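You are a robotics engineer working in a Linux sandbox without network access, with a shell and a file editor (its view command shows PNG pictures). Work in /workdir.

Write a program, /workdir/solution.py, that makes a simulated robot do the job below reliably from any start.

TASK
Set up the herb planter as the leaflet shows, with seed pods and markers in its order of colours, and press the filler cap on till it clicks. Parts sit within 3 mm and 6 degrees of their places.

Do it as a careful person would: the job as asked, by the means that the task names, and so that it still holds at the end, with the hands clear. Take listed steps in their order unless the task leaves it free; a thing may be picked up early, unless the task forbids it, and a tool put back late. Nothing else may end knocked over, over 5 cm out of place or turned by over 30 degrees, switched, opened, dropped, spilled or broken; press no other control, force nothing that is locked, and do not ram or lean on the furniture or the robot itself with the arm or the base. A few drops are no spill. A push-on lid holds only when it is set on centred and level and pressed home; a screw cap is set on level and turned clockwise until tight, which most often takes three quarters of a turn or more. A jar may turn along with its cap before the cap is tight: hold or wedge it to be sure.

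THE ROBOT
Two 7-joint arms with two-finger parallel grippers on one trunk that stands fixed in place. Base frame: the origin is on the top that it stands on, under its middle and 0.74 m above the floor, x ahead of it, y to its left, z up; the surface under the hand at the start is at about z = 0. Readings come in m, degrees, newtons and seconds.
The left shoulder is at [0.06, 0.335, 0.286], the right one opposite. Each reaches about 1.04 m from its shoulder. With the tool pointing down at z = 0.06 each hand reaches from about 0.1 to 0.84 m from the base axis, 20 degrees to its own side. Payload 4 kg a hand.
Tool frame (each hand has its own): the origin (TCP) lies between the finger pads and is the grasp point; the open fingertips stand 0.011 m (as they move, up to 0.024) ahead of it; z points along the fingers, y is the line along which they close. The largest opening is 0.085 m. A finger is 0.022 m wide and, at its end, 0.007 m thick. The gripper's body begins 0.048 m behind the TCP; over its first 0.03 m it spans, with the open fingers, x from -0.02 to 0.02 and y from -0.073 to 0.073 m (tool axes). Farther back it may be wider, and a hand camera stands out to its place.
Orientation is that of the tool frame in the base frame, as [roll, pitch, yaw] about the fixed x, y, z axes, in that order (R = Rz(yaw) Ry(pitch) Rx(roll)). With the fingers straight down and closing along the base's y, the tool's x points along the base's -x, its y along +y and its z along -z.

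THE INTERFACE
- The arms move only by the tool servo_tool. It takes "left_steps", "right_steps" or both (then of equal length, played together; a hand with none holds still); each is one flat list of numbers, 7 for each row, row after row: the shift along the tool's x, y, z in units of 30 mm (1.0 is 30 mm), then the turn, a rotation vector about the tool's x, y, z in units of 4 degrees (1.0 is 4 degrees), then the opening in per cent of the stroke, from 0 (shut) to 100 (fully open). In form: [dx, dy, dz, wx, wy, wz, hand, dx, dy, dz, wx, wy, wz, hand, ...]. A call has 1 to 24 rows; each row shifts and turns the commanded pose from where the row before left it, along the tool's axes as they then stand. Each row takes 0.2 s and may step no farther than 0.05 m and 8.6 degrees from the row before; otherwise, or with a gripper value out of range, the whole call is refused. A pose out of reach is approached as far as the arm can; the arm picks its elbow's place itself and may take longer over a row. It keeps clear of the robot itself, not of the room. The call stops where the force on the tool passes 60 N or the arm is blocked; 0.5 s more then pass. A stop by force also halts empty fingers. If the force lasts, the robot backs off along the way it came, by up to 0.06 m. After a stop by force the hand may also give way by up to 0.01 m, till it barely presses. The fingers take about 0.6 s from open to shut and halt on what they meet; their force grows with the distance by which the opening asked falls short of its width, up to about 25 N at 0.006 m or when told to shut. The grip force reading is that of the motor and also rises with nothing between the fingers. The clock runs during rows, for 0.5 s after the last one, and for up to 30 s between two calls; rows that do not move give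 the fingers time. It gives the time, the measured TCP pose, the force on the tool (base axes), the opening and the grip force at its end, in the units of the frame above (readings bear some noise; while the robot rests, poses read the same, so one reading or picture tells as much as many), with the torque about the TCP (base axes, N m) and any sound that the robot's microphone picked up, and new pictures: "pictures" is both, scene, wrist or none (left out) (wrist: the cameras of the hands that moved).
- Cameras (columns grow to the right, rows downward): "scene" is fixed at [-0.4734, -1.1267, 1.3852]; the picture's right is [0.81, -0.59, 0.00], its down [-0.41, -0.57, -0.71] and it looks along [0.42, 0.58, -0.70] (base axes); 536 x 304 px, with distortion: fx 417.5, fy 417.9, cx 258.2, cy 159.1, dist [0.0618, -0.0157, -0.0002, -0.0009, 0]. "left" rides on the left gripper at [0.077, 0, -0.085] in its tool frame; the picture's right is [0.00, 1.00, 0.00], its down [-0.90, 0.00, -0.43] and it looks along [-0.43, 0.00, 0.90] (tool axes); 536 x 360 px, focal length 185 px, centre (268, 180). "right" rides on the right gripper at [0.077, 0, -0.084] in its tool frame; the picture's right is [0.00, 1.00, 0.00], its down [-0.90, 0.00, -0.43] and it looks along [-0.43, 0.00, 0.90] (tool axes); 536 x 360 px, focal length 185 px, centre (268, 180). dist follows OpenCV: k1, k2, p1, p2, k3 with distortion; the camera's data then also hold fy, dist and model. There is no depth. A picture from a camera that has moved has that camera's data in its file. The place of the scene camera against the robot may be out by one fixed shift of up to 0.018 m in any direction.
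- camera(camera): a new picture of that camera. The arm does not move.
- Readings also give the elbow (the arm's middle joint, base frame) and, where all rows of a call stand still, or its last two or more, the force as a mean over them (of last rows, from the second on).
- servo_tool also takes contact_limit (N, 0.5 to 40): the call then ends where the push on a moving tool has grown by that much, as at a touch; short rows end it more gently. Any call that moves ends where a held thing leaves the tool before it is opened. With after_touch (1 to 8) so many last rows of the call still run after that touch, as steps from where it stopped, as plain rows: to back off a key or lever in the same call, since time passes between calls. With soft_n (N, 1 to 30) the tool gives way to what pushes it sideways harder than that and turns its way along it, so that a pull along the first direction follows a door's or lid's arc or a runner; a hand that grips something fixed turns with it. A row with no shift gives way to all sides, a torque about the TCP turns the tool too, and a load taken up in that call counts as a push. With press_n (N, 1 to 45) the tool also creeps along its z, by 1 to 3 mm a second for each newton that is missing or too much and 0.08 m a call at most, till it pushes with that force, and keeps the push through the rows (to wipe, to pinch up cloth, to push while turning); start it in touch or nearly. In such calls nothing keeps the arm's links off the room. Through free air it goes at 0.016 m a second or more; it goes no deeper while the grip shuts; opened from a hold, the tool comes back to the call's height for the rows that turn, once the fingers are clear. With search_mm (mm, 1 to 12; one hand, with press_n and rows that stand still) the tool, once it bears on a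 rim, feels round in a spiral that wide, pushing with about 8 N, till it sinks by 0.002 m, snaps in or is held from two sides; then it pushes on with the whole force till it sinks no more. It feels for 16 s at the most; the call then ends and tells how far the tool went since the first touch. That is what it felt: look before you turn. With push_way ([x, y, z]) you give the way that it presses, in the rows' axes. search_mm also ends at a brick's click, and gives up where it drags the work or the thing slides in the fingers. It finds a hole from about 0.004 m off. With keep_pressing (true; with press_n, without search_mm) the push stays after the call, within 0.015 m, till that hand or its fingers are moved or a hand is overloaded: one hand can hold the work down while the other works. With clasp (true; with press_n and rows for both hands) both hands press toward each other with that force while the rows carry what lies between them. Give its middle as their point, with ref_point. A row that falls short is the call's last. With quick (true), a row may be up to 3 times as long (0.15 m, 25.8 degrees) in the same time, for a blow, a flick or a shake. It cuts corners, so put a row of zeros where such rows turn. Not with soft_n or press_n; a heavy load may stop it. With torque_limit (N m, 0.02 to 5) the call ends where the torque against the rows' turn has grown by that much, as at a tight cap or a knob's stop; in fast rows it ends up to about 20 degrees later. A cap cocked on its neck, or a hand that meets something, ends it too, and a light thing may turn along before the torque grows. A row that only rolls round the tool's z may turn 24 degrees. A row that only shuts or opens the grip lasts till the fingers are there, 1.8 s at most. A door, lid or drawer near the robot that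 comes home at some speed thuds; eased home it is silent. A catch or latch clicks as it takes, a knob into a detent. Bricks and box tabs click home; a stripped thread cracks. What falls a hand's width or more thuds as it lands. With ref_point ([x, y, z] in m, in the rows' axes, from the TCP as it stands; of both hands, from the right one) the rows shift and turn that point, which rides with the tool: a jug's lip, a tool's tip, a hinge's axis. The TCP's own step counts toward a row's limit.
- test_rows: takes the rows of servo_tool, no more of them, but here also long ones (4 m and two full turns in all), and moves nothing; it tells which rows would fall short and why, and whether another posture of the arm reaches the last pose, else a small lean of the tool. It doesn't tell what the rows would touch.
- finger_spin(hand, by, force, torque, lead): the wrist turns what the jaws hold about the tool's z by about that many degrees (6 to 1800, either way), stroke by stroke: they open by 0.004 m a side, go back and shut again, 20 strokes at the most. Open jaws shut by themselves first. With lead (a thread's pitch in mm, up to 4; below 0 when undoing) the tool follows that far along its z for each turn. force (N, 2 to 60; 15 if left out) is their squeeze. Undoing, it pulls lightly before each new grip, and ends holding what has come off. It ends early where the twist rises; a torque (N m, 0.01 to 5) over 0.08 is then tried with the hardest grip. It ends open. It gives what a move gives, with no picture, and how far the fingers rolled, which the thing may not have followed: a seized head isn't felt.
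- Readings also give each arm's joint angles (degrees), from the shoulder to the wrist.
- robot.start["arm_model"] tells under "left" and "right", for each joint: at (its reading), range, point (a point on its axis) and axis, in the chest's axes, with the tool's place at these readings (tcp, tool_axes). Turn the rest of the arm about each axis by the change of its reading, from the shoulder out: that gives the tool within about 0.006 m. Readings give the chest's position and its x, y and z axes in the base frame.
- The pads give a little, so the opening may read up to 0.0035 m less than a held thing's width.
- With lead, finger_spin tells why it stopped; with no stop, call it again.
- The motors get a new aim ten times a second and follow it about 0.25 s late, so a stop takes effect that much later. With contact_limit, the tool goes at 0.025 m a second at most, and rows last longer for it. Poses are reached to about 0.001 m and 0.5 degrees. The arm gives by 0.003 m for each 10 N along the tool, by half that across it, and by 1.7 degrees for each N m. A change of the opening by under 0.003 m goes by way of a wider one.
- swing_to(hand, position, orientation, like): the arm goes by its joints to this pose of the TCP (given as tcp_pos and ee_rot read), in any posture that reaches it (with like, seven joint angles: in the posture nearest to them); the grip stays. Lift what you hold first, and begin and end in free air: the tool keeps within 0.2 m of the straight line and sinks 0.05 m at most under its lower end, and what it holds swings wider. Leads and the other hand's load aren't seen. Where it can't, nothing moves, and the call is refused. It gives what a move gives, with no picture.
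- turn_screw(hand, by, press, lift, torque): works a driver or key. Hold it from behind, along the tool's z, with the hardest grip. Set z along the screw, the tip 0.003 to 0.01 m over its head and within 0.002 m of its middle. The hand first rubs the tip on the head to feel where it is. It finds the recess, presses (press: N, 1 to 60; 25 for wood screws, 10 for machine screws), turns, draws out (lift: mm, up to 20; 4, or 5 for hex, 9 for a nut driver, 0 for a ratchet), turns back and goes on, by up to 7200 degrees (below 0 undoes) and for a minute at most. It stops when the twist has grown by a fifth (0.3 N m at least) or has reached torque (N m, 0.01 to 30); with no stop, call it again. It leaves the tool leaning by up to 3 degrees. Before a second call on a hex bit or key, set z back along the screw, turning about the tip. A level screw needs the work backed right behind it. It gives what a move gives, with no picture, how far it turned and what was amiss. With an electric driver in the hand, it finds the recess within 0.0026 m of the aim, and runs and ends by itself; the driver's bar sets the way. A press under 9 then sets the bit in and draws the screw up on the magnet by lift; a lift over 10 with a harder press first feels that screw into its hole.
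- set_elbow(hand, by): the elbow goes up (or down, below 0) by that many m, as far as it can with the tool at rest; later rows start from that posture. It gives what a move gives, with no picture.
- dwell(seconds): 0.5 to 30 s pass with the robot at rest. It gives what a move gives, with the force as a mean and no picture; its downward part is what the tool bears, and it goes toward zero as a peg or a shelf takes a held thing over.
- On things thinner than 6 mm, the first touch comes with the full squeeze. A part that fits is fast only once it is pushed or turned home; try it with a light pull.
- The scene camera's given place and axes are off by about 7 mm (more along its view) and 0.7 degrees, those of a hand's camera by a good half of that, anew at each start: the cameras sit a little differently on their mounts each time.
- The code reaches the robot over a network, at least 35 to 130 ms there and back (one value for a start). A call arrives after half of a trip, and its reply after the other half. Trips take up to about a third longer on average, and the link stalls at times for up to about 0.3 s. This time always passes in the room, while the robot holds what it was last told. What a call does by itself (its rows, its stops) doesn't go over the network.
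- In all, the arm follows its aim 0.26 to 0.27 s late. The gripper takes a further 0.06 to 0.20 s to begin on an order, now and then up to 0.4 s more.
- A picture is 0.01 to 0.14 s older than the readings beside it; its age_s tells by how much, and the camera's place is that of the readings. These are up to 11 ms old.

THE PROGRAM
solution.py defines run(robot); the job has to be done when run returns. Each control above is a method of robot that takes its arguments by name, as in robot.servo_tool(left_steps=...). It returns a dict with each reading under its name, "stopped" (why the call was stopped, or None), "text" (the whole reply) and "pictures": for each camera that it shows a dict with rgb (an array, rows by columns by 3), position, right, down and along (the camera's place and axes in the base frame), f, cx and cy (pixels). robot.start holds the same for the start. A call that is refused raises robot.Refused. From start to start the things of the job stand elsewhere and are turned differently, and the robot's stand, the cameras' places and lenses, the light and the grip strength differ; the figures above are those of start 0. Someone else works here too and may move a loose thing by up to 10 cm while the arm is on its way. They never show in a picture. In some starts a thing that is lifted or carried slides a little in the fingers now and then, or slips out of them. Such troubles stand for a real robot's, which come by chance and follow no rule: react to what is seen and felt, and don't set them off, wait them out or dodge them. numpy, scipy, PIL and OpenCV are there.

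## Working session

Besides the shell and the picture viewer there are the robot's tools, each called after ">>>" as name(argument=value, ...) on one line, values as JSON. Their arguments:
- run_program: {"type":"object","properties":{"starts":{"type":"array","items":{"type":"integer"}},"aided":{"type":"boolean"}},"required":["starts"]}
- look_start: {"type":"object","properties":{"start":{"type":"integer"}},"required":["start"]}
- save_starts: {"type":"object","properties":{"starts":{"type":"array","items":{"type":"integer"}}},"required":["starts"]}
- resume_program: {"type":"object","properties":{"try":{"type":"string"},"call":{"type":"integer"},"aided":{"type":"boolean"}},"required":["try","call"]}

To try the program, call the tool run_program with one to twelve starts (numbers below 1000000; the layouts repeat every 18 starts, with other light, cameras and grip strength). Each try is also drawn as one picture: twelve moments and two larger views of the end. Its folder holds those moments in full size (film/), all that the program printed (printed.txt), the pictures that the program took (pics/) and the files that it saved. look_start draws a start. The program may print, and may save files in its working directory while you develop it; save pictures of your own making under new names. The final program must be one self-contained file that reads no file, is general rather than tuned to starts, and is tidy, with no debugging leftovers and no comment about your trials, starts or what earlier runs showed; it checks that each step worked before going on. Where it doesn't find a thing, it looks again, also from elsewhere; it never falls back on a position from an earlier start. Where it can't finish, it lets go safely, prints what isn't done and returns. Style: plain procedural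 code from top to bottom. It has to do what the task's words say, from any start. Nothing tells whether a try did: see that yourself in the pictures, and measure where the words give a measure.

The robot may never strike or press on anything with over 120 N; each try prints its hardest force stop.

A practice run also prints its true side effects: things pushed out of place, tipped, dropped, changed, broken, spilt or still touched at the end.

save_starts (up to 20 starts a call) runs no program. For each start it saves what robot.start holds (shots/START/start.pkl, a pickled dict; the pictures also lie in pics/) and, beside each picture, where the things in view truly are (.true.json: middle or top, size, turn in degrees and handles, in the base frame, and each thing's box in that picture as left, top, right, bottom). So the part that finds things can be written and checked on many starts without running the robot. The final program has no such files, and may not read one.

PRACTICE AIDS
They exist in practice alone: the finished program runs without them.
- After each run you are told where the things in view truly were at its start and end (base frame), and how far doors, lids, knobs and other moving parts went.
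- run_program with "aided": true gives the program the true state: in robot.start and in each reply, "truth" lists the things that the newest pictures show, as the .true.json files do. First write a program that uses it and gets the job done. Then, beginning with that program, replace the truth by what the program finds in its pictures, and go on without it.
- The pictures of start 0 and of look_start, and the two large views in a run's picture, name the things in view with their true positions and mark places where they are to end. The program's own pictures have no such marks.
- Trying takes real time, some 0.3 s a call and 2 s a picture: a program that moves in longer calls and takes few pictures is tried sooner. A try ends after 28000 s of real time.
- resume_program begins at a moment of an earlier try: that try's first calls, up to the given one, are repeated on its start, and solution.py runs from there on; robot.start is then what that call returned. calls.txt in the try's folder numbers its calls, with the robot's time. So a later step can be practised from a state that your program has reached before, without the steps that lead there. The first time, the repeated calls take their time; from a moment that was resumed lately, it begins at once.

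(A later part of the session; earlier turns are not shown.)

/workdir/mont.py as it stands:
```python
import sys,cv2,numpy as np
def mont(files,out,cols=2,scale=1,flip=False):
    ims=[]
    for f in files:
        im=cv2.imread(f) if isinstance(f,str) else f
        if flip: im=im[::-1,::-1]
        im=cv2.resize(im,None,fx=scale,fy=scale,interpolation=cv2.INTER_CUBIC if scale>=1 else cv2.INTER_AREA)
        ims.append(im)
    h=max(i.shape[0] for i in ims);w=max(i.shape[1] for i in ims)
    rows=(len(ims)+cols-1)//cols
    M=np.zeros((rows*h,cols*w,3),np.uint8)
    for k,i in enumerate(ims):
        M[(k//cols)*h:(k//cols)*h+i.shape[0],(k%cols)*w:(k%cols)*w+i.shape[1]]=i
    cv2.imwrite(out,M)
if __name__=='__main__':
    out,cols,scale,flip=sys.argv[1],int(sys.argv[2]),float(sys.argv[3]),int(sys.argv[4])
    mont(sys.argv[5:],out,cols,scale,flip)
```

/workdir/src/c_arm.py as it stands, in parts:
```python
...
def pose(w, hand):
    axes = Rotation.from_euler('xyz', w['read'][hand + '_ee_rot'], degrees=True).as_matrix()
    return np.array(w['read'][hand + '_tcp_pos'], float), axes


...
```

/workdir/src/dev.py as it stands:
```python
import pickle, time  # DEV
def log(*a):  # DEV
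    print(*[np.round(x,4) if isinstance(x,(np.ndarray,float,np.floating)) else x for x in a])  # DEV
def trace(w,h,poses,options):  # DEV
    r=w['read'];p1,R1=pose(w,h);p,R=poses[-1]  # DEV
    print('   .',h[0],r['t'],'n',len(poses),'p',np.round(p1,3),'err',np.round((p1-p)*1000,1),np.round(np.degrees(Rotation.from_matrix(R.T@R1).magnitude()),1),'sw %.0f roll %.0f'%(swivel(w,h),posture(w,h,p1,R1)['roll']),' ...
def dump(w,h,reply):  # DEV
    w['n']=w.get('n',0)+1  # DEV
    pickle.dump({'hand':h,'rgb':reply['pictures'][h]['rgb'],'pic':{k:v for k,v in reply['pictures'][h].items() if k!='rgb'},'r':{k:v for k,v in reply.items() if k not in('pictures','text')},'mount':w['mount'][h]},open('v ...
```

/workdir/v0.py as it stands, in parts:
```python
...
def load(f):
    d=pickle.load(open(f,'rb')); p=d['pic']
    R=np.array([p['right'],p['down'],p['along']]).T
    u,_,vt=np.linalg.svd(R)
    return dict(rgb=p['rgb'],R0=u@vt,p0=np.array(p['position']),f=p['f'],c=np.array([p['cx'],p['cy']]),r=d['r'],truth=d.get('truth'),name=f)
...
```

```bash
cd /workdir; ls runs; ls -la --time-style=full-iso runs/01*/printed.txt runs/01*/v001.pkl; cut -c1-150 runs/010*/printed.txt | grep -v 'n 1 ' | head -60
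```

```text
002_start1
003_start0
004_start0
005_start0
006_start0
007_start0
008_start0
009_start0
010_start10
010_start12
010_start3
010_start9
-rw-r--r-- 1 agent agent   7978 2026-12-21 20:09:17.857855831 +0000 runs/010_start10/printed.txt
-rw-r--r-- 1 agent agent 582685 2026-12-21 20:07:52.569063000 +0000 runs/010_start10/v001.pkl
-rw-r--r-- 1 agent agent   7921 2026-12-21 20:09:15.214138197 +0000 runs/010_start12/printed.txt
-rw-r--r-- 1 agent agent 582688 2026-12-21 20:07:52.580039876 +0000 runs/010_start12/v001.pkl
-rw-r--r-- 1 agent agent   7955 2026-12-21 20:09:14.539185197 +0000 runs/010_start3/printed.txt
-rw-r--r-- 1 agent agent 582687 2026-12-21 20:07:52.338756168 +0000 runs/010_start3/v001.pkl
-rw-r--r-- 1 agent agent   7961 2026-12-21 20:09:17.811954318 +0000 runs/010_start9/printed.txt
-rw-r--r-- 1 agent agent 582687 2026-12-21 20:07:52.777908644 +0000 runs/010_start9/v001.pkl
   . r 1.9 n 6 p [ 0.4   -0.03   0.299] err [-0.5 -0.3 -0.6] 0.3 sw 0 roll 275 q7 96.0 F [-0.4, 0.3, 0.0] w 0.0849   
SHOT right [ 0.4  -0.03  0.3 ] True
   . r 4.4 n 5 p [ 0.401 -0.201  0.3  ] err [ 0.9 -1.2  0.2] 0.3 sw -1 roll 268 q7 88.9 F [-0.1, -0.7, 0.2] w 0.0849   
SHOT right [ 0.4 -0.2  0.3] True
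   . r 9.6 n 18 p [ 0.318 -0.023  0.322] err [0.3 0.6 1.5] 0.4 sw -2 roll 181 q7 0.6 F [0.1, 0.3, 0.4] w 0.0849   
SHOT right [ 0.3173 -0.0238  0.32  ] True
   . r 12.5 n 7 p [ 0.446 -0.228  0.319] err [-0.6 -1.5 -1.1] 0.4 sw -4 roll 181 q7 -2.2 F [0.7, 1.1, -0.4] w 0.0849   
SHOT right [ 0.4466 -0.2267  0.32  ] True
   . r 15.5 n 7 p [ 0.436 -0.467  0.321] err [-0.3 -0.4  1.3] 0.5 sw -7 roll 180 q7 -7.0 F [0.3, -0.1, -0.3] w 0.0849   
SHOT right [ 0.4361 -0.467   0.32  ] True
   . r 18.3 n 6 p [ 0.316 -0.636  0.32 ] err [-0.9  0.1  0.2] 0.2 sw -11 roll 181 q7 -11.8 F [0.3, 0.3, 0.1] w 0.0849   
SHOT right [ 0.3173 -0.6366  0.32  ] True
   . r 20.7 n 5 p [ 0.179 -0.584  0.28 ] err [ 0.9 -0.  -0.3] 0.4 sw -11 roll 180 q7 -9.3 F [-0.9, 0.5, 0.7] w 0.0849   
SHOT right [ 0.1785 -0.584   0.28  ] True
   . r 23.5 n 6 p [ 0.303 -0.472  0.28 ] err [ 0.3 -1.5  0.3] 0.3 sw -5 roll 180 q7 -3.2 F [0.1, 0.5, -0.6] w 0.0849   
SHOT right [ 0.3027 -0.4702  0.28  ] True
   . r 26.1 n 6 p [ 0.34  -0.305  0.279] err [ 1.   0.4 -0.9] 0.4 sw -2 roll 180 q7 -1.2 F [-0.3, 0.8, -0.8] w 0.0849   
SHOT right [ 0.3391 -0.3058  0.28  ] True
   . r 28.9 n 6 p [ 0.275 -0.149  0.281] err [0.1 1.3 1. ] 0.3 sw -2 roll 180 q7 0.1 F [0.2, -0.3, -0.7] w 0.0849   
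SHOT right [ 0.2747 -0.1502  0.28  ] True
   . r 31.7 n 6 p [ 0.132 -0.06   0.278] err [-0.9 -0.4 -1.6] 0.3 sw -0 roll 179 q7 0.0 F [0.1, 1.2, -0.6] w 0.0849   
SHOT right [ 0.1327 -0.0597  0.28  ] True
   . r 36.8 n 18 p [ 0.295 -0.563  0.33 ] err [1.6 0.8 0.4] 0.3 sw 4 roll 180 q7 5.1 F [0.6, 0.1, 0.1] w 0.0849   
   . l 38.9 n 7 p [0.446 0.356 0.286] err [-0.8  0.2 -0.1] 0.1 sw -6 roll 292 q7 -124.9 F [-0.2, -0.3, -0.8] w 0.0851   
elbow left -6 -20
   . l 42.2 n 4 p [0.4  0.28 0.3 ] err [ 0.1 -0.5 -0.1] 0.3 sw -8 roll 279 q7 -110.6 F [1.0, 0.1, -0.2] w 0.0851   
elbow left -8 -19
   . l 45.5 n 4 p [0.4 0.2 0.3] err [-0.2  0.3  0.5] 0.1 sw 2 roll 260 q7 -99.7 F [0.7, -0.5, 0.1] w 0.0851   
elbow left 2 -23
SHOT left [0.4 0.2 0.3] True
   . l 50.7 n 8 p [0.393 0.163 0.307] err [ 0.6 -0.3  0.4] 0.0 sw -21 roll 227 q7 -46.7 F [-0.1, -0.2, 0.3] w 0.0851   
   . l 52.7 n 7 p [0.384 0.124 0.312] err [-0.4 -0.1 -0.4] 0.3 sw -21 roll 194 q7 -13.4 F [-0.4, 0.0, -0.2] w 0.0851   
   . l 54.7 n 7 p [0.372 0.085 0.319] err [1.  0.6 0.8] 0.3 sw -22 roll 162 q7 19.0 F [0.1, -0.6, 0.1] w 0.0851   
   . l 55.8 n 2 p [0.366 0.072 0.319] err [-1.1 -0.4 -0.6] 0.4 sw -21 roll 153 q7 27.7 F [-0.6, -0.9, 0.1] w 0.0851   
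SHOT left [0.3666 0.0727 0.32  ] True
   . l 58.7 n 7 p [0.459 0.296 0.32 ] err [0.1 0.6 0.2] 0.3 sw -14 roll 152 q7 19.8 F [1.0, 0.2, 0.2] w 0.0851   
SHOT left [0.4587 0.2949 0.32  ] True
   . l 61.2 n 4 p [0.341 0.33  0.281] err [0.8 0.6 0.8] 0.1 sw -8 roll 158 q7 9.8 F [-0.8, 0.1, 0.3] w 0.0851   
elbow left -8 -17
SHOT left [0.3402 0.3298 0.28  ] True
   . l 65.4 n 6 p [0.289 0.168 0.281] err [-0.9 -1.   0.8] 0.2 sw -30 roll 159 q7 29.8 F [-0.5, -1.1, 0.3] w 0.0851   
SHOT left [0.2896 0.1692 0.28  ] True
   . l 68.1 n 6 p [0.156 0.067 0.278] err [ 0.4 -0.1 -1.7] 0.5 sw -41 roll 158 q7 39.8 F [0.4, -0.8, 0.0] w 0.0851   
SHOT left [0.156  0.0667 0.28  ] True
                                                                                                                                                      
   . r 1.8 n 6 p [ 0.4   -0.03   0.299] err [-0.2  0.1 -0.9] 0.3 sw -8 roll 275 q7 90.0 F [1.2, 0.0, 0.2] w 0.085   
SHOT right [ 0.4  -0.03  0.3 ] True
   . r 4.4 n 5 p [ 0.4   -0.201  0.302] err [-0.5 -1.2  1.7] 0.2 sw -2 roll 269 q7 88.5 F [0.0, 0.8, -0.4] w 0.085   
SHOT right [ 0.4 -0.2  0.3] True
   . r 9.4 n 18 p [ 0.319 -0.022  0.318] err [ 1.4  1.2 -1.8] 0.5 sw 2 roll 179 q7 2.2 F [-0.2, 0.3, -0.4] w 0.085   
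SHOT right [ 0.3172 -0.0237  0.32  ] True
   . r 12.3 n 7 p [ 0.447 -0.228  0.32 ] err [ 0.2 -1.8  0.4] 0.2 sw -0 roll 181 q7 2.1 F [-0.1, 0.0, -0.2] w 0.085   
SHOT right [ 0.4465 -0.2266  0.32  ] True
   . r 15.5 n 7 p [ 0.434 -0.467  0.318] err [-2.  -0.1 -1.6] 0.3 sw -2 roll 180 q7 -0.8 F [-0.6, -0.4, -0.7] w 0.085   
SHOT right [ 0.436  -0.4669  0.32  ] True
   . r 18.4 n 6 p [ 0.318 -0.635  0.32 ] err [0.3 1.5 0. ] 0.2 sw -4 roll 179 q7 -4.1 F [-0.2, 0.5, 0.4] w 0.085   
SHOT right [ 0.3172 -0.6365  0.32  ] True
   . r 20.8 n 5 p [ 0.178 -0.585  0.28 ] err [-0.1 -1.5 -0.2] 0.4 sw -3 roll 180 q7 -1.3 F [0.7, -0.4, -0.4] w 0.085   
SHOT right [ 0.1784 -0.5839  0.28  ] True
   . r 23.6 n 6 p [ 0.303 -0.469  0.281] err [0.4 1.5 0.9] 0.2 sw -1 roll 180 q7 -0.6 F [-0.5, 0.5, -0.5] w 0.085   
```

>>> run_program(starts=[0,1,2,4,5,6,7,8,11,13,14,15], aided=true)

```text
start 0: the program ran to its end; ended at 69 s after 44 calls; force stops 0; side effects: none; picture: runs/011_start0/film.png
truly, at the start (base frame, m): planter deck middle [0.302, 0.226, 0.025], turned -1.0 degrees; pod cup middle [0.108, -0.499, 0.03], turned 29.0 degrees; basil seed pod middle [0.333, -0.338, 0.042], turned 68.0 degrees; sprouting dome middle [0.241, -0.445, 0.028], turned -80.0 degrees; basil marker middle [0.269, 0.323, 0.03], turned -91.0 degrees; pod cup middle [0.046, -0.214, 0.03], turned -127.0 degrees; chive seed pod middle [0.281, -0.21, 0.042], turned 79.0 degrees; sprouting dome middle [0.545, -0.317, 0.02], turned -100.0 degrees; chive marker middle [0.409, 0.32, 0.03], turned -91.0 degrees; pod cup middle [0.149, 0.023, 0.03], turned -122.0 degrees; dill seed pod middle [0.162, -0.141, 0.034], turned 136.0 degrees; sprouting dome middle [0.504, -0.511,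 0.02], turned -29.0 degrees; dill marker middle [0.199, 0.324, 0.03], turned -91.0 degrees; pod cup middle [0.327, -0.27, 0.038], turned -96.0 degrees; thyme seed pod middle [0.432, -0.135, 0.034], turned -42.0 degrees; sprouting dome middle [0.405, -0.265, 0.028], turned -116.0 degrees
truly, at the end (base frame, m): planter deck middle [0.302, 0.226, 0.025], turned -1.0 degrees; pod cup middle [0.108, -0.499, 0.03], turned 29.0 degrees; basil seed pod middle [0.333, -0.338, 0.042], turned 68.0 degrees; sprouting dome middle [0.241, -0.445, 0.028], turned -80.0 degrees; pod cup middle [0.046, -0.214, 0.03], turned -127.0 degrees; chive seed pod middle [0.281, -0.21, 0.042], turned 79.0 degrees; sprouting dome middle [0.545, -0.317, 0.02], turned -100.0 degrees; chive marker middle [0.409, 0.32, 0.03], turned -91.0 degrees; pod cup middle [0.149, 0.023, 0.03], turned -122.0 degrees; dill seed pod middle [0.162, -0.141, 0.034], turned 136.0 degrees; sprouting dome middle [0.504, -0.511, 0.02], turned -29.0 degrees; dill marker middle [0.199, 0.324, 0.03], turned -91.0 degrees; pod cup middle [0.327, -0.27, 0.038], turned -96.0 degrees; thyme seed pod middle [0.432, -0.135, 0.034], turned -42.0 degrees; sprouting dome middle [0.405, -0.265, 0.028], turned -116.0 degrees; thyme marker middle [0.339, 0.321, 0.03], turned -91.0 degrees

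start 1: the program ran to its end; ended at 67 s after 43 calls; force stops 0; side effects: none; picture: runs/011_start1/film.png
truly, at the start (base frame, m): planter deck middle [0.367, 0.075, 0.025], turned 0.0 degrees; pod cup middle [0.417, -0.586, 0.038], turned -138.0 degrees; basil seed pod middle [0.217, -0.255, 0.034], turned 46.0 degrees; sprouting dome middle [0.4, -0.458, 0.028], turned -150.0 degrees; basil marker middle [0.332, 0.171, 0.03], turned -90.0 degrees; pod cup middle [0.629, -0.437, 0.03], turned -25.0 degrees; chive seed pod middle [0.222, -0.457, 0.042], turned 1.0 degrees; sprouting dome middle [0.329, -0.624, 0.024], turned -159.0 degrees; chive marker middle [0.472, 0.171, 0.03], turned -90.0 degrees; pod cup middle [0.202, -0.17, 0.03], turned 82.0 degrees; dill seed pod middle [0.575, -0.55, 0.034], turned 164.0 degrees; sprouting dome middle [0.139, -0.52, 0.02], turned 162.0 degrees; dill marker middle [0.262, 0.171, 0.03], turned -90.0 degrees; pod cup middle [0.499, -0.576, 0.038], turned -16.0 degrees; thyme seed pod middle [0.491, -0.278, 0.034], turned 35.0 degrees; sprouting dome middle [0.248, -0.661, 0.02], turned -90.0 degrees
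truly, at the end (base frame, m): planter deck middle [0.367, 0.075, 0.025], turned 0.0 degrees; pod cup middle [0.417, -0.586, 0.038], turned -138.0 degrees; basil seed pod middle [0.217, -0.255, 0.034], turned 46.0 degrees; sprouting dome middle [0.4, -0.458, 0.028], turned -150.0 degrees; basil marker middle [0.332, 0.171, 0.03], turned -90.0 degrees; pod cup middle [0.629, -0.437, 0.03], turned -25.0 degrees; chive seed pod middle [0.222, -0.457, 0.042], turned 1.0 degrees; sprouting dome middle [0.329, -0.624, 0.024], turned -159.0 degrees; chive marker middle [0.472, 0.171, 0.03], turned -90.0 degrees; pod cup middle [0.202, -0.17, 0.03], turned 82.0 degrees; dill seed pod middle [0.575, -0.55, 0.034], turned 164.0 degrees; sprouting dome middle [0.139, -0.52, 0.02], turned 162.0 degrees; dill marker middle [0.262, 0.171, 0.03], turned -90.0 degrees; pod cup middle [0.499, -0.576, 0.038], turned -16.0 degrees; thyme seed pod middle [0.491, -0.278, 0.034], turned 35.0 degrees; sprouting dome middle [0.248, -0.661, 0.02], turned -90.0 degrees

start 2: the program ran to its end; ended at 67 s after 44 calls; force stops 0; side effects: none; picture: runs/011_start2/film.png
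truly, at the start (base frame, m): planter deck middle [0.343, 0.084, 0.025], turned -3.0 degrees; pod cup middle [0.19, -0.345, 0.03], turned 158.0 degrees; basil seed pod middle [0.468, -0.209, 0.034], turned -150.0 degrees; sprouting dome middle [0.426, -0.379, 0.028], turned 22.0 degrees; basil marker middle [0.314, 0.182, 0.03], turned -93.0 degrees; pod cup middle [0.246, -0.136, 0.03], turned 40.0 degrees; chive seed pod middle [0.168, -0.224, 0.034], turned -159.0 degrees; sprouting dome middle [0.405, -0.477, 0.028], turned -165.0 degrees; chive marker middle [0.454, 0.174, 0.03], turned -93.0 degrees; pod cup middle [0.1, -0.44, 0.03], turned 89.0 degrees; dill seed pod middle [0.572, -0.456, 0.034], turned -94.0 degrees; sprouting dome middle [0.36, -0.615, 0.025], turned 62.0 degrees; dill marker middle [0.244, 0.186, 0.03], turned -93.0 degrees; pod cup middle [0.488, -0.285, 0.03], turned 101.0 degrees; thyme seed pod middle [0.151, -0.526, 0.034], turned -1.0 degrees; sprouting dome middle [0.538, -0.587, 0.024], turned 162.0 degrees
truly, at the end (base frame, m): planter deck middle [0.343, 0.084, 0.025], turned -3.0 degrees; pod cup middle [0.19, -0.345, 0.03], turned 158.0 degrees; basil seed pod middle [0.468, -0.209, 0.034], turned -150.0 degrees; sprouting dome middle [0.426, -0.379, 0.028], turned 22.0 degrees; basil marker middle [0.314, 0.182, 0.03], turned -93.0 degrees; pod cup middle [0.246, -0.136, 0.03], turned 40.0 degrees; chive seed pod middle [0.168, -0.224, 0.034], turned -159.0 degrees; sprouting dome middle [0.405, -0.477, 0.028], turned -165.0 degrees; chive marker middle [0.454, 0.174, 0.03], turned -93.0 degrees; pod cup middle [0.1, -0.44, 0.03], turned 89.0 degrees; dill seed pod middle [0.572, -0.456, 0.034], turned -94.0 degrees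; sprouting dome middle [0.36, -0.615, 0.025], turned 62.0 degrees; dill marker middle [0.244, 0.186, 0.03], turned -93.0 degrees; pod cup middle [0.488, -0.285, 0.03], turned 101.0 degrees; thyme seed pod middle [0.151, -0.526, 0.034], turned -1.0 degrees; sprouting dome middle [0.538, -0.587, 0.024], turned 162.0 degrees

start 4: the program ran to its end; ended at 66 s after 42 calls; force stops 0; side effects: none; picture: runs/011_start4/film.png
truly, at the start (base frame, m): planter deck middle [0.33, 0.094, 0.025], turned -4.0 degrees; pod cup middle [0.225, -0.284, 0.03], turned -56.0 degrees; basil seed pod middle [0.466, -0.49, 0.042], turned -173.0 degrees; sprouting dome middle [0.223, -0.685, 0.02], turned -178.0 degrees; basil marker middle [0.301, 0.192, 0.03], turned -94.0 degrees; pod cup middle [0.475, -0.219, 0.03], turned -4.0 degrees; chive seed pod middle [0.482, -0.547, 0.042], turned -88.0 degrees; sprouting dome middle [0.393, -0.402, 0.028], turned -106.0 degrees; chive marker middle [0.441, 0.182, 0.03], turned -94.0 degrees; pod cup middle [0.315, -0.371, 0.038], turned 20.0 degrees; dill seed pod middle [0.6, -0.462, 0.034], turned -117.0 degrees; sprouting dome middle [0.406, -0.61, 0.026], turned -40.0 degrees; dill marker middle [0.231, 0.196, 0.03], turned -94.0 degrees; pod cup middle [0.197, -0.195, 0.03], turned -113.0 degrees; thyme seed pod middle [0.26, -0.457, 0.042], turned -68.0 degrees; sprouting dome middle [0.583, -0.557, 0.02], turned -137.0 degrees
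truly, at the end (base frame, m): planter deck middle [0.33, 0.094, 0.025], turned -4.0 degrees; pod cup middle [0.225, -0.284, 0.03], turned -56.0 degrees; basil seed pod middle [0.466, -0.49, 0.042], turned -173.0 degrees; sprouting dome middle [0.223, -0.685, 0.02], turned -178.0 degrees; basil marker middle [0.301, 0.192, 0.03], turned -94.0 degrees; pod cup middle [0.475, -0.219, 0.03], turned -4.0 degrees; chive seed pod middle [0.482, -0.547, 0.042], turned -88.0 degrees; sprouting dome middle [0.393, -0.402, 0.028], turned -106.0 degrees; chive marker middle [0.441, 0.182, 0.03], turned -94.0 degrees; pod cup middle [0.315, -0.371, 0.038], turned 20.0 degrees; dill seed pod middle [0.6, -0.462, 0.034], turned -117.0 degrees; sprouting dome middle [0.406, -0.61, 0.026], turned -40.0 degrees; dill marker middle [0.231, 0.196, 0.03], turned -94.0 degrees; pod cup middle [0.197, -0.195, 0.03], turned -113.0 degrees; thyme seed pod middle [0.26, -0.457, 0.042], turned -68.0 degrees; sprouting dome middle [0.583, -0.557, 0.02], turned -137.0 degrees

start 5: the program ran to its end; ended at 68 s after 44 calls; force stops 0; side effects: none; picture: runs/011_start5/film.png
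truly, at the start (base frame, m): planter deck middle [0.367, 0.075, 0.025], turned 0.0 degrees; pod cup middle [0.173, -0.218, 0.03], turned 110.0 degrees; basil seed pod middle [0.65, -0.457, 0.034], turned 151.0 degrees; sprouting dome middle [0.25, -0.4, 0.028], turned -105.0 degrees; basil marker middle [0.332, 0.171, 0.03], turned -90.0 degrees; pod cup middle [0.108, -0.086, 0.03], turned -140.0 degrees; chive seed pod middle [0.172, -0.402, 0.034], turned -138.0 degrees; sprouting dome middle [0.493, -0.576, 0.028], turned 25.0 degrees; chive marker middle [0.472, 0.171, 0.03], turned -90.0 degrees; pod cup middle [0.444, -0.389, 0.038], turned 47.0 degrees; dill seed pod middle [0.332, -0.545, 0.042], turned -80.0 degrees; sprouting dome middle [0.513, -0.699, 0.02], turned 109.0 degrees; dill marker middle [0.262, 0.171, 0.03], turned -90.0 degrees; pod cup middle [0.403, -0.476, 0.038], turned -37.0 degrees; thyme seed pod middle [0.601, -0.53, 0.034], turned -56.0 degrees; sprouting dome middle [0.25, -0.528, 0.028], turned -89.0 degrees
truly, at the end (base frame, m): planter deck middle [0.367, 0.075, 0.025], turned 0.0 degrees; pod cup middle [0.173, -0.218, 0.03], turned 110.0 degrees; basil seed pod middle [0.65, -0.457, 0.034], turned 151.0 degrees; sprouting dome middle [0.25, -0.4, 0.028], turned -105.0 degrees; basil marker middle [0.332, 0.171, 0.03], turned -90.0 degrees; pod cup middle [0.108, -0.086, 0.03], turned -140.0 degrees; chive seed pod middle [0.172, -0.402, 0.034], turned -138.0 degrees; sprouting dome middle [0.493, -0.576, 0.028], turned 25.0 degrees; chive marker middle [0.472, 0.171, 0.03], turned -90.0 degrees; pod cup middle [0.444, -0.389, 0.038], turned 47.0 degrees; dill seed pod middle [0.332, -0.545, 0.042], turned -80.0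 degrees; sprouting dome middle [0.513, -0.699, 0.02], turned 109.0 degrees; dill marker middle [0.262, 0.171, 0.03], turned -90.0 degrees; pod cup middle [0.403, -0.476, 0.038], turned -37.0 degrees; thyme seed pod middle [0.601, -0.53, 0.034], turned -56.0 degrees; sprouting dome middle [0.25, -0.528, 0.028], turned -89.0 degrees

start 6: the program ran to its end; ended at 67 s after 42 calls; force stops 0; side effects: none; picture: runs/011_start6/film.png
truly, at the start (base frame, m): planter deck middle [0.354, 0.073, 0.025], turned -1.0 degrees; pod cup middle [0.248, -0.174, 0.03], turned 134.0 degrees; basil seed pod middle [0.192, -0.268, 0.034], turned -90.0 degrees; sprouting dome middle [0.325, -0.621, 0.024], turned -145.0 degrees; basil marker middle [0.321, 0.169, 0.03], turned -91.0 degrees; pod cup middle [0.26, -0.37, 0.038], turned 93.0 degrees; chive seed pod middle [0.486, -0.537, 0.042], turned -169.0 degrees; sprouting dome middle [0.422, -0.661, 0.02], turned -31.0 degrees; chive marker middle [0.461, 0.167, 0.03], turned -91.0 degrees; pod cup middle [0.451, -0.405, 0.038], turned 65.0 degrees; dill seed pod middle [0.378, -0.549, 0.042], turned 6.0 degrees; sprouting dome middle [0.411, -0.484, 0.028], turned -172.0 degrees; dill marker middle [0.251, 0.171, 0.03], turned -91.0 degrees; pod cup middle [0.483, -0.283, 0.03], turned -43.0 degrees; thyme seed pod middle [0.169, -0.403, 0.034], turned 62.0 degrees; sprouting dome middle [0.609, -0.438, 0.02], turned -162.0 degrees
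truly, at the end (base frame, m): planter deck middle [0.354, 0.073, 0.025], turned -1.0 degrees; pod cup middle [0.248, -0.174, 0.03], turned 134.0 degrees; basil seed pod middle [0.192, -0.268, 0.034], turned -90.0 degrees; sprouting dome middle [0.325, -0.621, 0.024], turned -145.0 degrees; basil marker middle [0.321, 0.169, 0.03], turned -91.0 degrees; pod cup middle [0.26, -0.37, 0.038], turned 93.0 degrees; chive seed pod middle [0.486, -0.537, 0.042], turned -169.0 degrees; sprouting dome middle [0.422, -0.661, 0.02], turned -31.0 degrees; chive marker middle [0.461, 0.167, 0.03], turned -91.0 degrees; pod cup middle [0.451, -0.405, 0.038], turned 65.0 degrees; dill seed pod middle [0.378, -0.549, 0.042], turned 6.0 degrees; sprouting dome middle [0.411, -0.484, 0.028], turned -172.0 degrees; dill marker middle [0.251, 0.171, 0.03], turned -91.0 degrees; pod cup middle [0.483, -0.283, 0.03], turned -43.0 degrees; thyme seed pod middle [0.169, -0.403, 0.034], turned 62.0 degrees; sprouting dome middle [0.609, -0.438, 0.02], turned -162.0 degrees

start 7: the program ran to its end; ended at 70 s after 44 calls; force stops 0; side effects: none; picture: runs/011_start7/film.png
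truly, at the start (base frame, m): planter deck middle [0.357, 0.082, 0.025], turned 5.0 degrees; pod cup middle [0.256, -0.538, 0.038], turned 114.0 degrees; basil seed pod middle [0.23, -0.226, 0.034], turned 135.0 degrees; sprouting dome middle [0.665, -0.65, 0.02], turned -84.0 degrees; basil marker middle [0.314, 0.175, 0.03], turned -85.0 degrees; pod cup middle [0.353, -0.36, 0.038], turned -86.0 degrees; chive seed pod middle [0.163, -0.29, 0.034], turned -177.0 degrees; sprouting dome middle [0.38, -0.712, 0.02], turned 137.0 degrees; chive marker middle [0.453, 0.186, 0.03], turned -85.0 degrees; pod cup middle [0.206, -0.079, 0.03], turned -157.0 degrees; dill seed pod middle [0.384, -0.481, 0.042], turned 135.0 degrees; sprouting dome middle [0.202, -0.676, 0.02], turned -127.0 degrees; dill marker middle [0.244, 0.169, 0.03], turned -85.0 degrees; pod cup middle [0.481, -0.269, 0.03], turned 5.0 degrees; thyme seed pod middle [0.232, -0.417, 0.042], turned -49.0 degrees; sprouting dome middle [0.468, -0.471, 0.028], turned -139.0 degrees
truly, at the end (base frame, m): planter deck middle [0.357, 0.082, 0.025], turned 5.0 degrees; pod cup middle [0.256, -0.538, 0.038], turned 114.0 degrees; basil seed pod middle [0.23, -0.226, 0.034], turned 135.0 degrees; sprouting dome middle [0.665, -0.65, 0.02], turned -84.0 degrees; basil marker middle [0.314, 0.175, 0.03], turned -85.0 degrees; pod cup middle [0.353, -0.36, 0.038], turned -86.0 degrees; chive seed pod middle [0.163, -0.29, 0.034], turned -177.0 degrees; sprouting dome middle [0.38, -0.712, 0.02], turned 137.0 degrees; chive marker middle [0.453, 0.186, 0.03], turned -85.0 degrees; pod cup middle [0.206, -0.079, 0.03], turned -157.0 degrees; dill seed pod middle [0.384, -0.481, 0.042], turned 135.0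 degrees; sprouting dome middle [0.202, -0.676, 0.02], turned -127.0 degrees; dill marker middle [0.244, 0.169, 0.03], turned -85.0 degrees; pod cup middle [0.481, -0.269, 0.03], turned 5.0 degrees; thyme seed pod middle [0.232, -0.417, 0.042], turned -49.0 degrees; sprouting dome middle [0.468, -0.471, 0.028], turned -139.0 degrees

start 8: the program ran to its end; ended at 67 s after 42 calls; force stops 0; side effects: none; picture: runs/011_start8/film.png
truly, at the start (base frame, m): planter deck middle [0.169, -0.114, 0.021], turned 68.0 degrees; pod cup middle [0.456, -0.684, 0.03], turned 137.0 degrees; basil seed pod middle [0.49, -0.137, 0.034], turned 168.0 degrees; sprouting dome middle [0.334, -0.533, 0.028], turned -156.0 degrees; basil marker middle [0.329, 0.159, 0.03], turned -88.0 degrees; pod cup middle [0.459, -0.519, 0.038], turned -87.0 degrees; chive seed pod middle [0.167, -0.41, 0.034], turned -46.0 degrees; sprouting dome middle [0.479, -0.306, 0.02], turned 39.0 degrees; chive marker middle [0.469, 0.164, 0.03], turned -88.0 degrees; pod cup middle [0.407, -0.395, 0.038], turned 90.0 degrees; dill seed pod middle [0.246, -0.553, 0.042], turned 68.0 degrees; sprouting dome middle [0.653, -0.603, 0.02], turned -110.0 degrees; dill marker middle [0.259, 0.157, 0.03], turned -88.0 degrees; pod cup middle [0.641, -0.506, 0.03], turned 9.0 degrees; thyme seed pod middle [0.091, -0.437, 0.034], turned 28.0 degrees; sprouting dome middle [0.343, -0.462, 0.028], turned 5.0 degrees
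truly, at the end (base frame, m): planter deck middle [0.169, -0.114, 0.021], turned 68.0 degrees; pod cup middle [0.456, -0.684, 0.03], turned 137.0 degrees; basil seed pod middle [0.49, -0.137, 0.034], turned 168.0 degrees; sprouting dome middle [0.334, -0.533, 0.028], turned -156.0 degrees; basil marker middle [0.329, 0.159, 0.03], turned -88.0 degrees; pod cup middle [0.459, -0.519, 0.038], turned -87.0 degrees; chive seed pod middle [0.167, -0.41, 0.034], turned -46.0 degrees; sprouting dome middle [0.479, -0.306, 0.02], turned 39.0 degrees; chive marker middle [0.469, 0.164, 0.03], turned -88.0 degrees; pod cup middle [0.407, -0.395, 0.038], turned 90.0 degrees; dill seed pod middle [0.246, -0.553, 0.042], turned 68.0 degrees; sprouting dome middle [0.653, -0.603, 0.02], turned -110.0 degrees; dill marker middle [0.259, 0.157, 0.03], turned -88.0 degrees; pod cup middle [0.641, -0.506, 0.03], turned 9.0 degrees; thyme seed pod middle [0.091, -0.437, 0.034], turned 28.0 degrees; sprouting dome middle [0.343, -0.462, 0.028], turned 5.0 degrees

start 11: the program ran to its end; ended at 67 s after 42 calls; force stops 0; side effects: none; picture: runs/011_start11/film.png
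truly, at the start (base frame, m): planter deck middle [0.367, 0.075, 0.025], turned 0.0 degrees; pod cup middle [0.162, -0.148, 0.03], turned 133.0 degrees; basil seed pod middle [0.381, -0.728, 0.034], turned -164.0 degrees; sprouting dome middle [0.609, -0.56, 0.02], turned -172.0 degrees; basil marker middle [0.332, 0.171, 0.03], turned -90.0 degrees; pod cup middle [0.117, -0.432, 0.03], turned 53.0 degrees; chive seed pod middle [0.497, -0.54, 0.042], turned -73.0 degrees; sprouting dome middle [0.34, -0.511, 0.028], turned -45.0 degrees; chive marker middle [0.472, 0.171, 0.03], turned -90.0 degrees; pod cup middle [0.458, -0.401, 0.038], turned 169.0 degrees; dill seed pod middle [0.442, -0.69, 0.034], turned -66.0 degrees; sprouting dome middle [0.494, -0.473, 0.028], turned 169.0 degrees; dill marker middle [0.262, 0.171, 0.03], turned -90.0 degrees; pod cup middle [0.486, -0.249, 0.03], turned -134.0 degrees; thyme seed pod middle [0.229, -0.291, 0.034], turned 32.0 degrees; sprouting dome middle [0.595, -0.444, 0.02], turned 12.0 degrees
truly, at the end (base frame, m): planter deck middle [0.367, 0.075, 0.025], turned 0.0 degrees; pod cup middle [0.162, -0.148, 0.03], turned 133.0 degrees; basil seed pod middle [0.381, -0.728, 0.034], turned -164.0 degrees; sprouting dome middle [0.609, -0.56, 0.02], turned -172.0 degrees; basil marker middle [0.332, 0.171, 0.03], turned -90.0 degrees; pod cup middle [0.117, -0.432, 0.03], turned 53.0 degrees; chive seed pod middle [0.497, -0.54, 0.042], turned -73.0 degrees; sprouting dome middle [0.34, -0.511, 0.028], turned -45.0 degrees; chive marker middle [0.472, 0.171, 0.03], turned -90.0 degrees; pod cup middle [0.458, -0.401, 0.038], turned 169.0 degrees; dill seed pod middle [0.442, -0.69, 0.034], turned -66.0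 degrees; sprouting dome middle [0.494, -0.473, 0.028], turned 169.0 degrees; dill marker middle [0.262, 0.171, 0.03], turned -90.0 degrees; pod cup middle [0.486, -0.249, 0.03], turned -134.0 degrees; thyme seed pod middle [0.229, -0.291, 0.034], turned 32.0 degrees; sprouting dome middle [0.595, -0.444, 0.02], turned 12.0 degrees

start 13: the program ran to its end; ended at 68 s after 44 calls; force stops 0; side effects: none; picture: runs/011_start13/film.png
truly, at the start (base frame, m): planter deck middle [0.304, 0.241, 0.025], turned 3.0 degrees; pod cup middle [0.082, -0.226, 0.03], turned 82.0 degrees; sprouting dome middle [0.544, -0.483, 0.02], turned -12.0 degrees; basil marker middle [0.264, 0.335, 0.03], turned -87.0 degrees; pod cup middle [0.441, -0.212, 0.038], turned -108.0 degrees; chive seed pod middle [0.201, -0.057, 0.034], turned -156.0 degrees; sprouting dome middle [0.225, -0.32, 0.028], turned 93.0 degrees; chive marker middle [0.403, 0.343, 0.03], turned -87.0 degrees; pod cup middle [0.273, -0.221, 0.038], turned -161.0 degrees; sprouting dome middle [0.226, -0.398, 0.028], turned -75.0 degrees; dill marker middle [0.194, 0.331, 0.03], turned -87.0 degrees; pod cup middle [0.159, -0.146, 0.03], turned -31.0 degrees; thyme seed pod middle [0.436, -0.405, 0.042], turned -65.0 degrees; sprouting dome middle [0.611, -0.37, 0.02], turned -162.0 degrees; thyme marker middle [0.334, 0.339, 0.03], turned -87.0 degrees; float gauge middle [0.234, 0.503, 0.041], turned 90.0 degrees
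truly, at the end (base frame, m): planter deck middle [0.304, 0.241, 0.025], turned 3.0 degrees; pod cup middle [0.082, -0.226, 0.03], turned 82.0 degrees; basil seed pod middle [0.122, -0.455, 0.034], turned 152.0 degrees; sprouting dome middle [0.544, -0.483, 0.02], turned -12.0 degrees; basil marker middle [0.264, 0.335, 0.03], turned -87.0 degrees; pod cup middle [0.441, -0.212, 0.038], turned -108.0 degrees; chive seed pod middle [0.201, -0.057, 0.034], turned -156.0 degrees; sprouting dome middle [0.225, -0.32, 0.028], turned 93.0 degrees; chive marker middle [0.403, 0.343, 0.03], turned -87.0 degrees; pod cup middle [0.273, -0.221, 0.038], turned -161.0 degrees; dill seed pod middle [0.191, -0.53, 0.034], turned -1.0 degrees; sprouting dome middle [0.226, -0.398, 0.028], turned -75.0 degrees; dill marker middle [0.194, 0.331, 0.03], turned -87.0 degrees; pod cup middle [0.159, -0.146, 0.03], turned -31.0 degrees; thyme seed pod middle [0.436, -0.405, 0.042], turned -65.0 degrees; sprouting dome middle [0.611, -0.37, 0.02], turned -162.0 degrees

start 14: the program ran to its end; ended at 66 s after 43 calls; force stops 0; side effects: none; picture: runs/011_start14/film.png
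truly, at the start (base frame, m): planter deck middle [0.365, 0.308, 0.025], turned 1.0 degrees; pod cup middle [0.277, -0.446, 0.03], turned 110.0 degrees; sprouting dome middle [0.21, -0.334, 0.026], turned 149.0 degrees; basil marker middle [0.329, 0.404, 0.03], turned -89.0 degrees; pod cup middle [0.148, 0.022, 0.03], turned 50.0 degrees; chive seed pod middle [0.427, -0.457, 0.034], turned 125.0 degrees; sprouting dome middle [0.573, -0.489, 0.02], turned 137.0 degrees; chive marker middle [0.469, 0.405, 0.03], turned -89.0 degrees; pod cup middle [0.622, -0.256, 0.03], turned 67.0 degrees; sprouting dome middle [0.241, -0.152, 0.028], turned 93.0 degrees; dill marker middle [0.259, 0.403, 0.03], turned -89.0 degrees; pod cup middle [0.24, 0.018, 0.03], turned -12.0 degrees; thyme seed pod middle [0.242, -0.058, 0.034], turned 3.0 degrees; sprouting dome middle [0.546, -0.345, 0.024], turned 130.0 degrees; thyme marker middle [0.399, 0.404, 0.03], turned -89.0 degrees; float gauge middle [0.418, 0.552, 0.041], turned 62.0 degrees
truly, at the end (base frame, m): planter deck middle [0.365, 0.308, 0.025], turned 1.0 degrees; pod cup middle [0.277, -0.446, 0.03], turned 110.0 degrees; basil seed pod middle [0.081, -0.156, 0.034], turned -112.0 degrees; sprouting dome middle [0.21, -0.334, 0.026], turned 149.0 degrees; basil marker middle [0.329, 0.404, 0.03], turned -89.0 degrees; pod cup middle [0.148, 0.022, 0.03], turned 50.0 degrees; chive seed pod middle [0.427, -0.457, 0.034], turned 125.0 degrees; sprouting dome middle [0.573, -0.489, 0.02], turned 137.0 degrees; chive marker middle [0.469, 0.405, 0.03], turned -89.0 degrees; pod cup middle [0.622, -0.256, 0.03], turned 67.0 degrees; dill seed pod middle [0.079, -0.241, 0.034], turned -103.0 degrees; sprouting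 dome middle [0.241, -0.152, 0.028], turned 93.0 degrees; dill marker middle [0.259, 0.403, 0.03], turned -89.0 degrees; pod cup middle [0.24, 0.018, 0.03], turned -12.0 degrees; thyme seed pod middle [0.242, -0.058, 0.034], turned 3.0 degrees; sprouting dome middle [0.546, -0.345, 0.024], turned 130.0 degrees

start 15: the program ran to its end; ended at 71 s after 44 calls; force stops 0; side effects: none; picture: runs/011_start15/film.png
truly, at the start (base frame, m): planter deck middle [0.285, 0.139, 0.025], turned -7.0 degrees; pod cup middle [0.128, -0.064, 0.03], turned -131.0 degrees; basil seed pod middle [0.144, -0.581, 0.034], turned -159.0 degrees; sprouting dome middle [0.513, -0.44, 0.02], turned 78.0 degrees; basil marker middle [0.262, 0.239, 0.03], turned -97.0 degrees; pod cup middle [0.442, -0.036, 0.03], turned 69.0 degrees; sprouting dome middle [0.157, -0.364, 0.026], turned 79.0 degrees; chive marker middle [0.401, 0.221, 0.03], turned -97.0 degrees; pod cup middle [0.256, -0.461, 0.038], turned -38.0 degrees; dill seed pod middle [0.271, -0.53, 0.042], turned -100.0 degrees; sprouting dome middle [0.388, -0.574, 0.024], turned -36.0 degrees; dill marker middle [0.193, 0.247, 0.03], turned -97.0 degrees; pod cup middle [0.209, -0.267, 0.03], turned -98.0 degrees; thyme seed pod middle [0.427, -0.194, 0.034], turned 158.0 degrees; sprouting dome middle [0.426, -0.471, 0.028], turned -166.0 degrees; thyme marker middle [0.332, 0.23, 0.03], turned -97.0 degrees
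truly, at the end (base frame, m): planter deck middle [0.285, 0.139, 0.025], turned -7.0 degrees; pod cup middle [0.128, -0.064, 0.03], turned -131.0 degrees; basil seed pod middle [0.144, -0.581, 0.034], turned -159.0 degrees; sprouting dome middle [0.513, -0.44, 0.02], turned 78.0 degrees; basil marker middle [0.262, 0.239, 0.03], turned -97.0 degrees; pod cup middle [0.442, -0.036, 0.03], turned 69.0 degrees; chive seed pod middle [0.151, -0.188, 0.034], turned -33.0 degrees; sprouting dome middle [0.157, -0.364, 0.026], turned 79.0 degrees; chive marker middle [0.401, 0.221, 0.03], turned -97.0 degrees; pod cup middle [0.256, -0.461, 0.038], turned -38.0 degrees; dill seed pod middle [0.271, -0.53, 0.042], turned -100.0 degrees; sprouting dome middle [0.388, -0.574, 0.024], turned -36.0 degrees; dill marker middle [0.193, 0.247, 0.03], turned -97.0 degrees; pod cup middle [0.209, -0.267, 0.03], turned -98.0 degrees; thyme seed pod middle [0.427, -0.194, 0.034], turned 158.0 degrees; sprouting dome middle [0.426, -0.471, 0.028], turned -166.0 degrees
```

```bash
cd /workdir; ls -la --time-style=full-iso runs/011*/printed.txt runs/011*/v001.pkl | awk '{print $7,$9}' | paste - -; grep -h -c False runs/01[01]*/printed.txt | paste -s
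```

```text
20:12:34.350472399 runs/011_start0/printed.txt	20:11:10.214456692 runs/011_start0/v001.pkl
20:11:39.844976209 runs/011_start1/printed.txt	20:10:19.257484966 runs/011_start1/v001.pkl
20:12:07.671948026 runs/011_start11/printed.txt	20:10:43.119576102 runs/011_start11/v001.pkl
20:11:44.573932333 runs/011_start13/printed.txt	20:10:18.414084334 runs/011_start13/v001.pkl
20:11:39.037519385 runs/011_start14/printed.txt	20:10:17.360123466 runs/011_start14/v001.pkl
20:12:20.544264366 runs/011_start15/printed.txt	20:10:47.212771562 runs/011_start15/v001.pkl
20:12:34.341428144 runs/011_start2/printed.txt	20:11:08.564094371 runs/011_start2/v001.pkl
20:12:12.421016845 runs/011_start4/printed.txt	20:10:47.077486090 runs/011_start4/v001.pkl
20:12:09.774545801 runs/011_start5/printed.txt	20:10:42.665485912 runs/011_start5/v001.pkl
20:12:38.284854102 runs/011_start6/printed.txt	20:11:13.629487162 runs/011_start6/v001.pkl
20:12:38.492249463 runs/011_start7/printed.txt	20:11:13.491963478 runs/011_start7/v001.pkl
20:11:44.830765773 runs/011_start8/printed.txt	20:10:17.529484896 runs/011_start8/v001.pkl
0	0	0	0	0	0	0	0	0	0	0	0	0	0	0	0
```

```bash
cd /workdir
cat > sv.py <<'E'
import glob,pickle,numpy as np,cv2
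from scipy.spatial.transform import Rotation as Rot
from mont import mont
np.set_printoptions(precision=4,suppress=True,linewidth=200)
RUNS={int(d.split('start')[1]):d for d in sorted(glob.glob('/workdir/runs/01[01]_start*'))}
def raw(d): return [pickle.load(open(f,'rb')) for f in sorted(glob.glob(d+'/v*.pkl'))]
E
python3 - <<'E'
from sv import *
V=raw(RUNS[12])
mont([v['rgb'][::-1,::-1,::-1] for v in V[:16]],'tmp/m.png',4,0.9)
ims=[]
a=np.radians(25.5)
for k in sorted(RUNS):
    V=raw(RUNS[k]);x,y=np.meshgrid(np.arange(0.8,-0.1,-0.003),np.arange(0.85,-0.85,-0.003),indexing='ij');P=np.stack([x,y,0*x],-1)
    best=np.zeros(x.shape);out=np.zeros(x.shape+(3,),np.uint8)
    for v in V:
        h=v['hand'];R=Rot.from_euler('xyz',v['r'][h+'_ee_rot'],degrees=True).as_matrix();p=v['r'][h+'_tcp_pos']+R@[0.077,0,-0.085];R0=R@np.array([[0,1,0],[-np.cos(a),0,-np.sin(a)],[-np.sin(a),0,np.cos(a)]]).T
        q=(P-p)@R0;uv=(q[...,:2]/q[...,2:]*184.8+[267.5,179.5]).astype(np.float32)
        ok=(q[...,2]>0)&(uv[...,0]>0)&(uv[...,0]<535)&(uv[...,1]>0)&(uv[...,1]<np.where(abs(uv[...,0]-268)<45,280,200+np.maximum(abs(uv[...,0]-268)-110,0)*0.9))
        s=ok/np.linalg.norm(P-p,axis=-1);m=s>best;best[m]=s[m];out[m]=cv2.remap(v['rgb'],uv[...,0],uv[...,1],cv2.INTER_LINEAR)[m][:,::-1]
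    cv2.putText(out,str(k),(5,20),0,0.7,(255,0,255),2);ims.append(out)
mont(ims,'tmp/m2.png',3,1)
E
```

```text
(no output)
```

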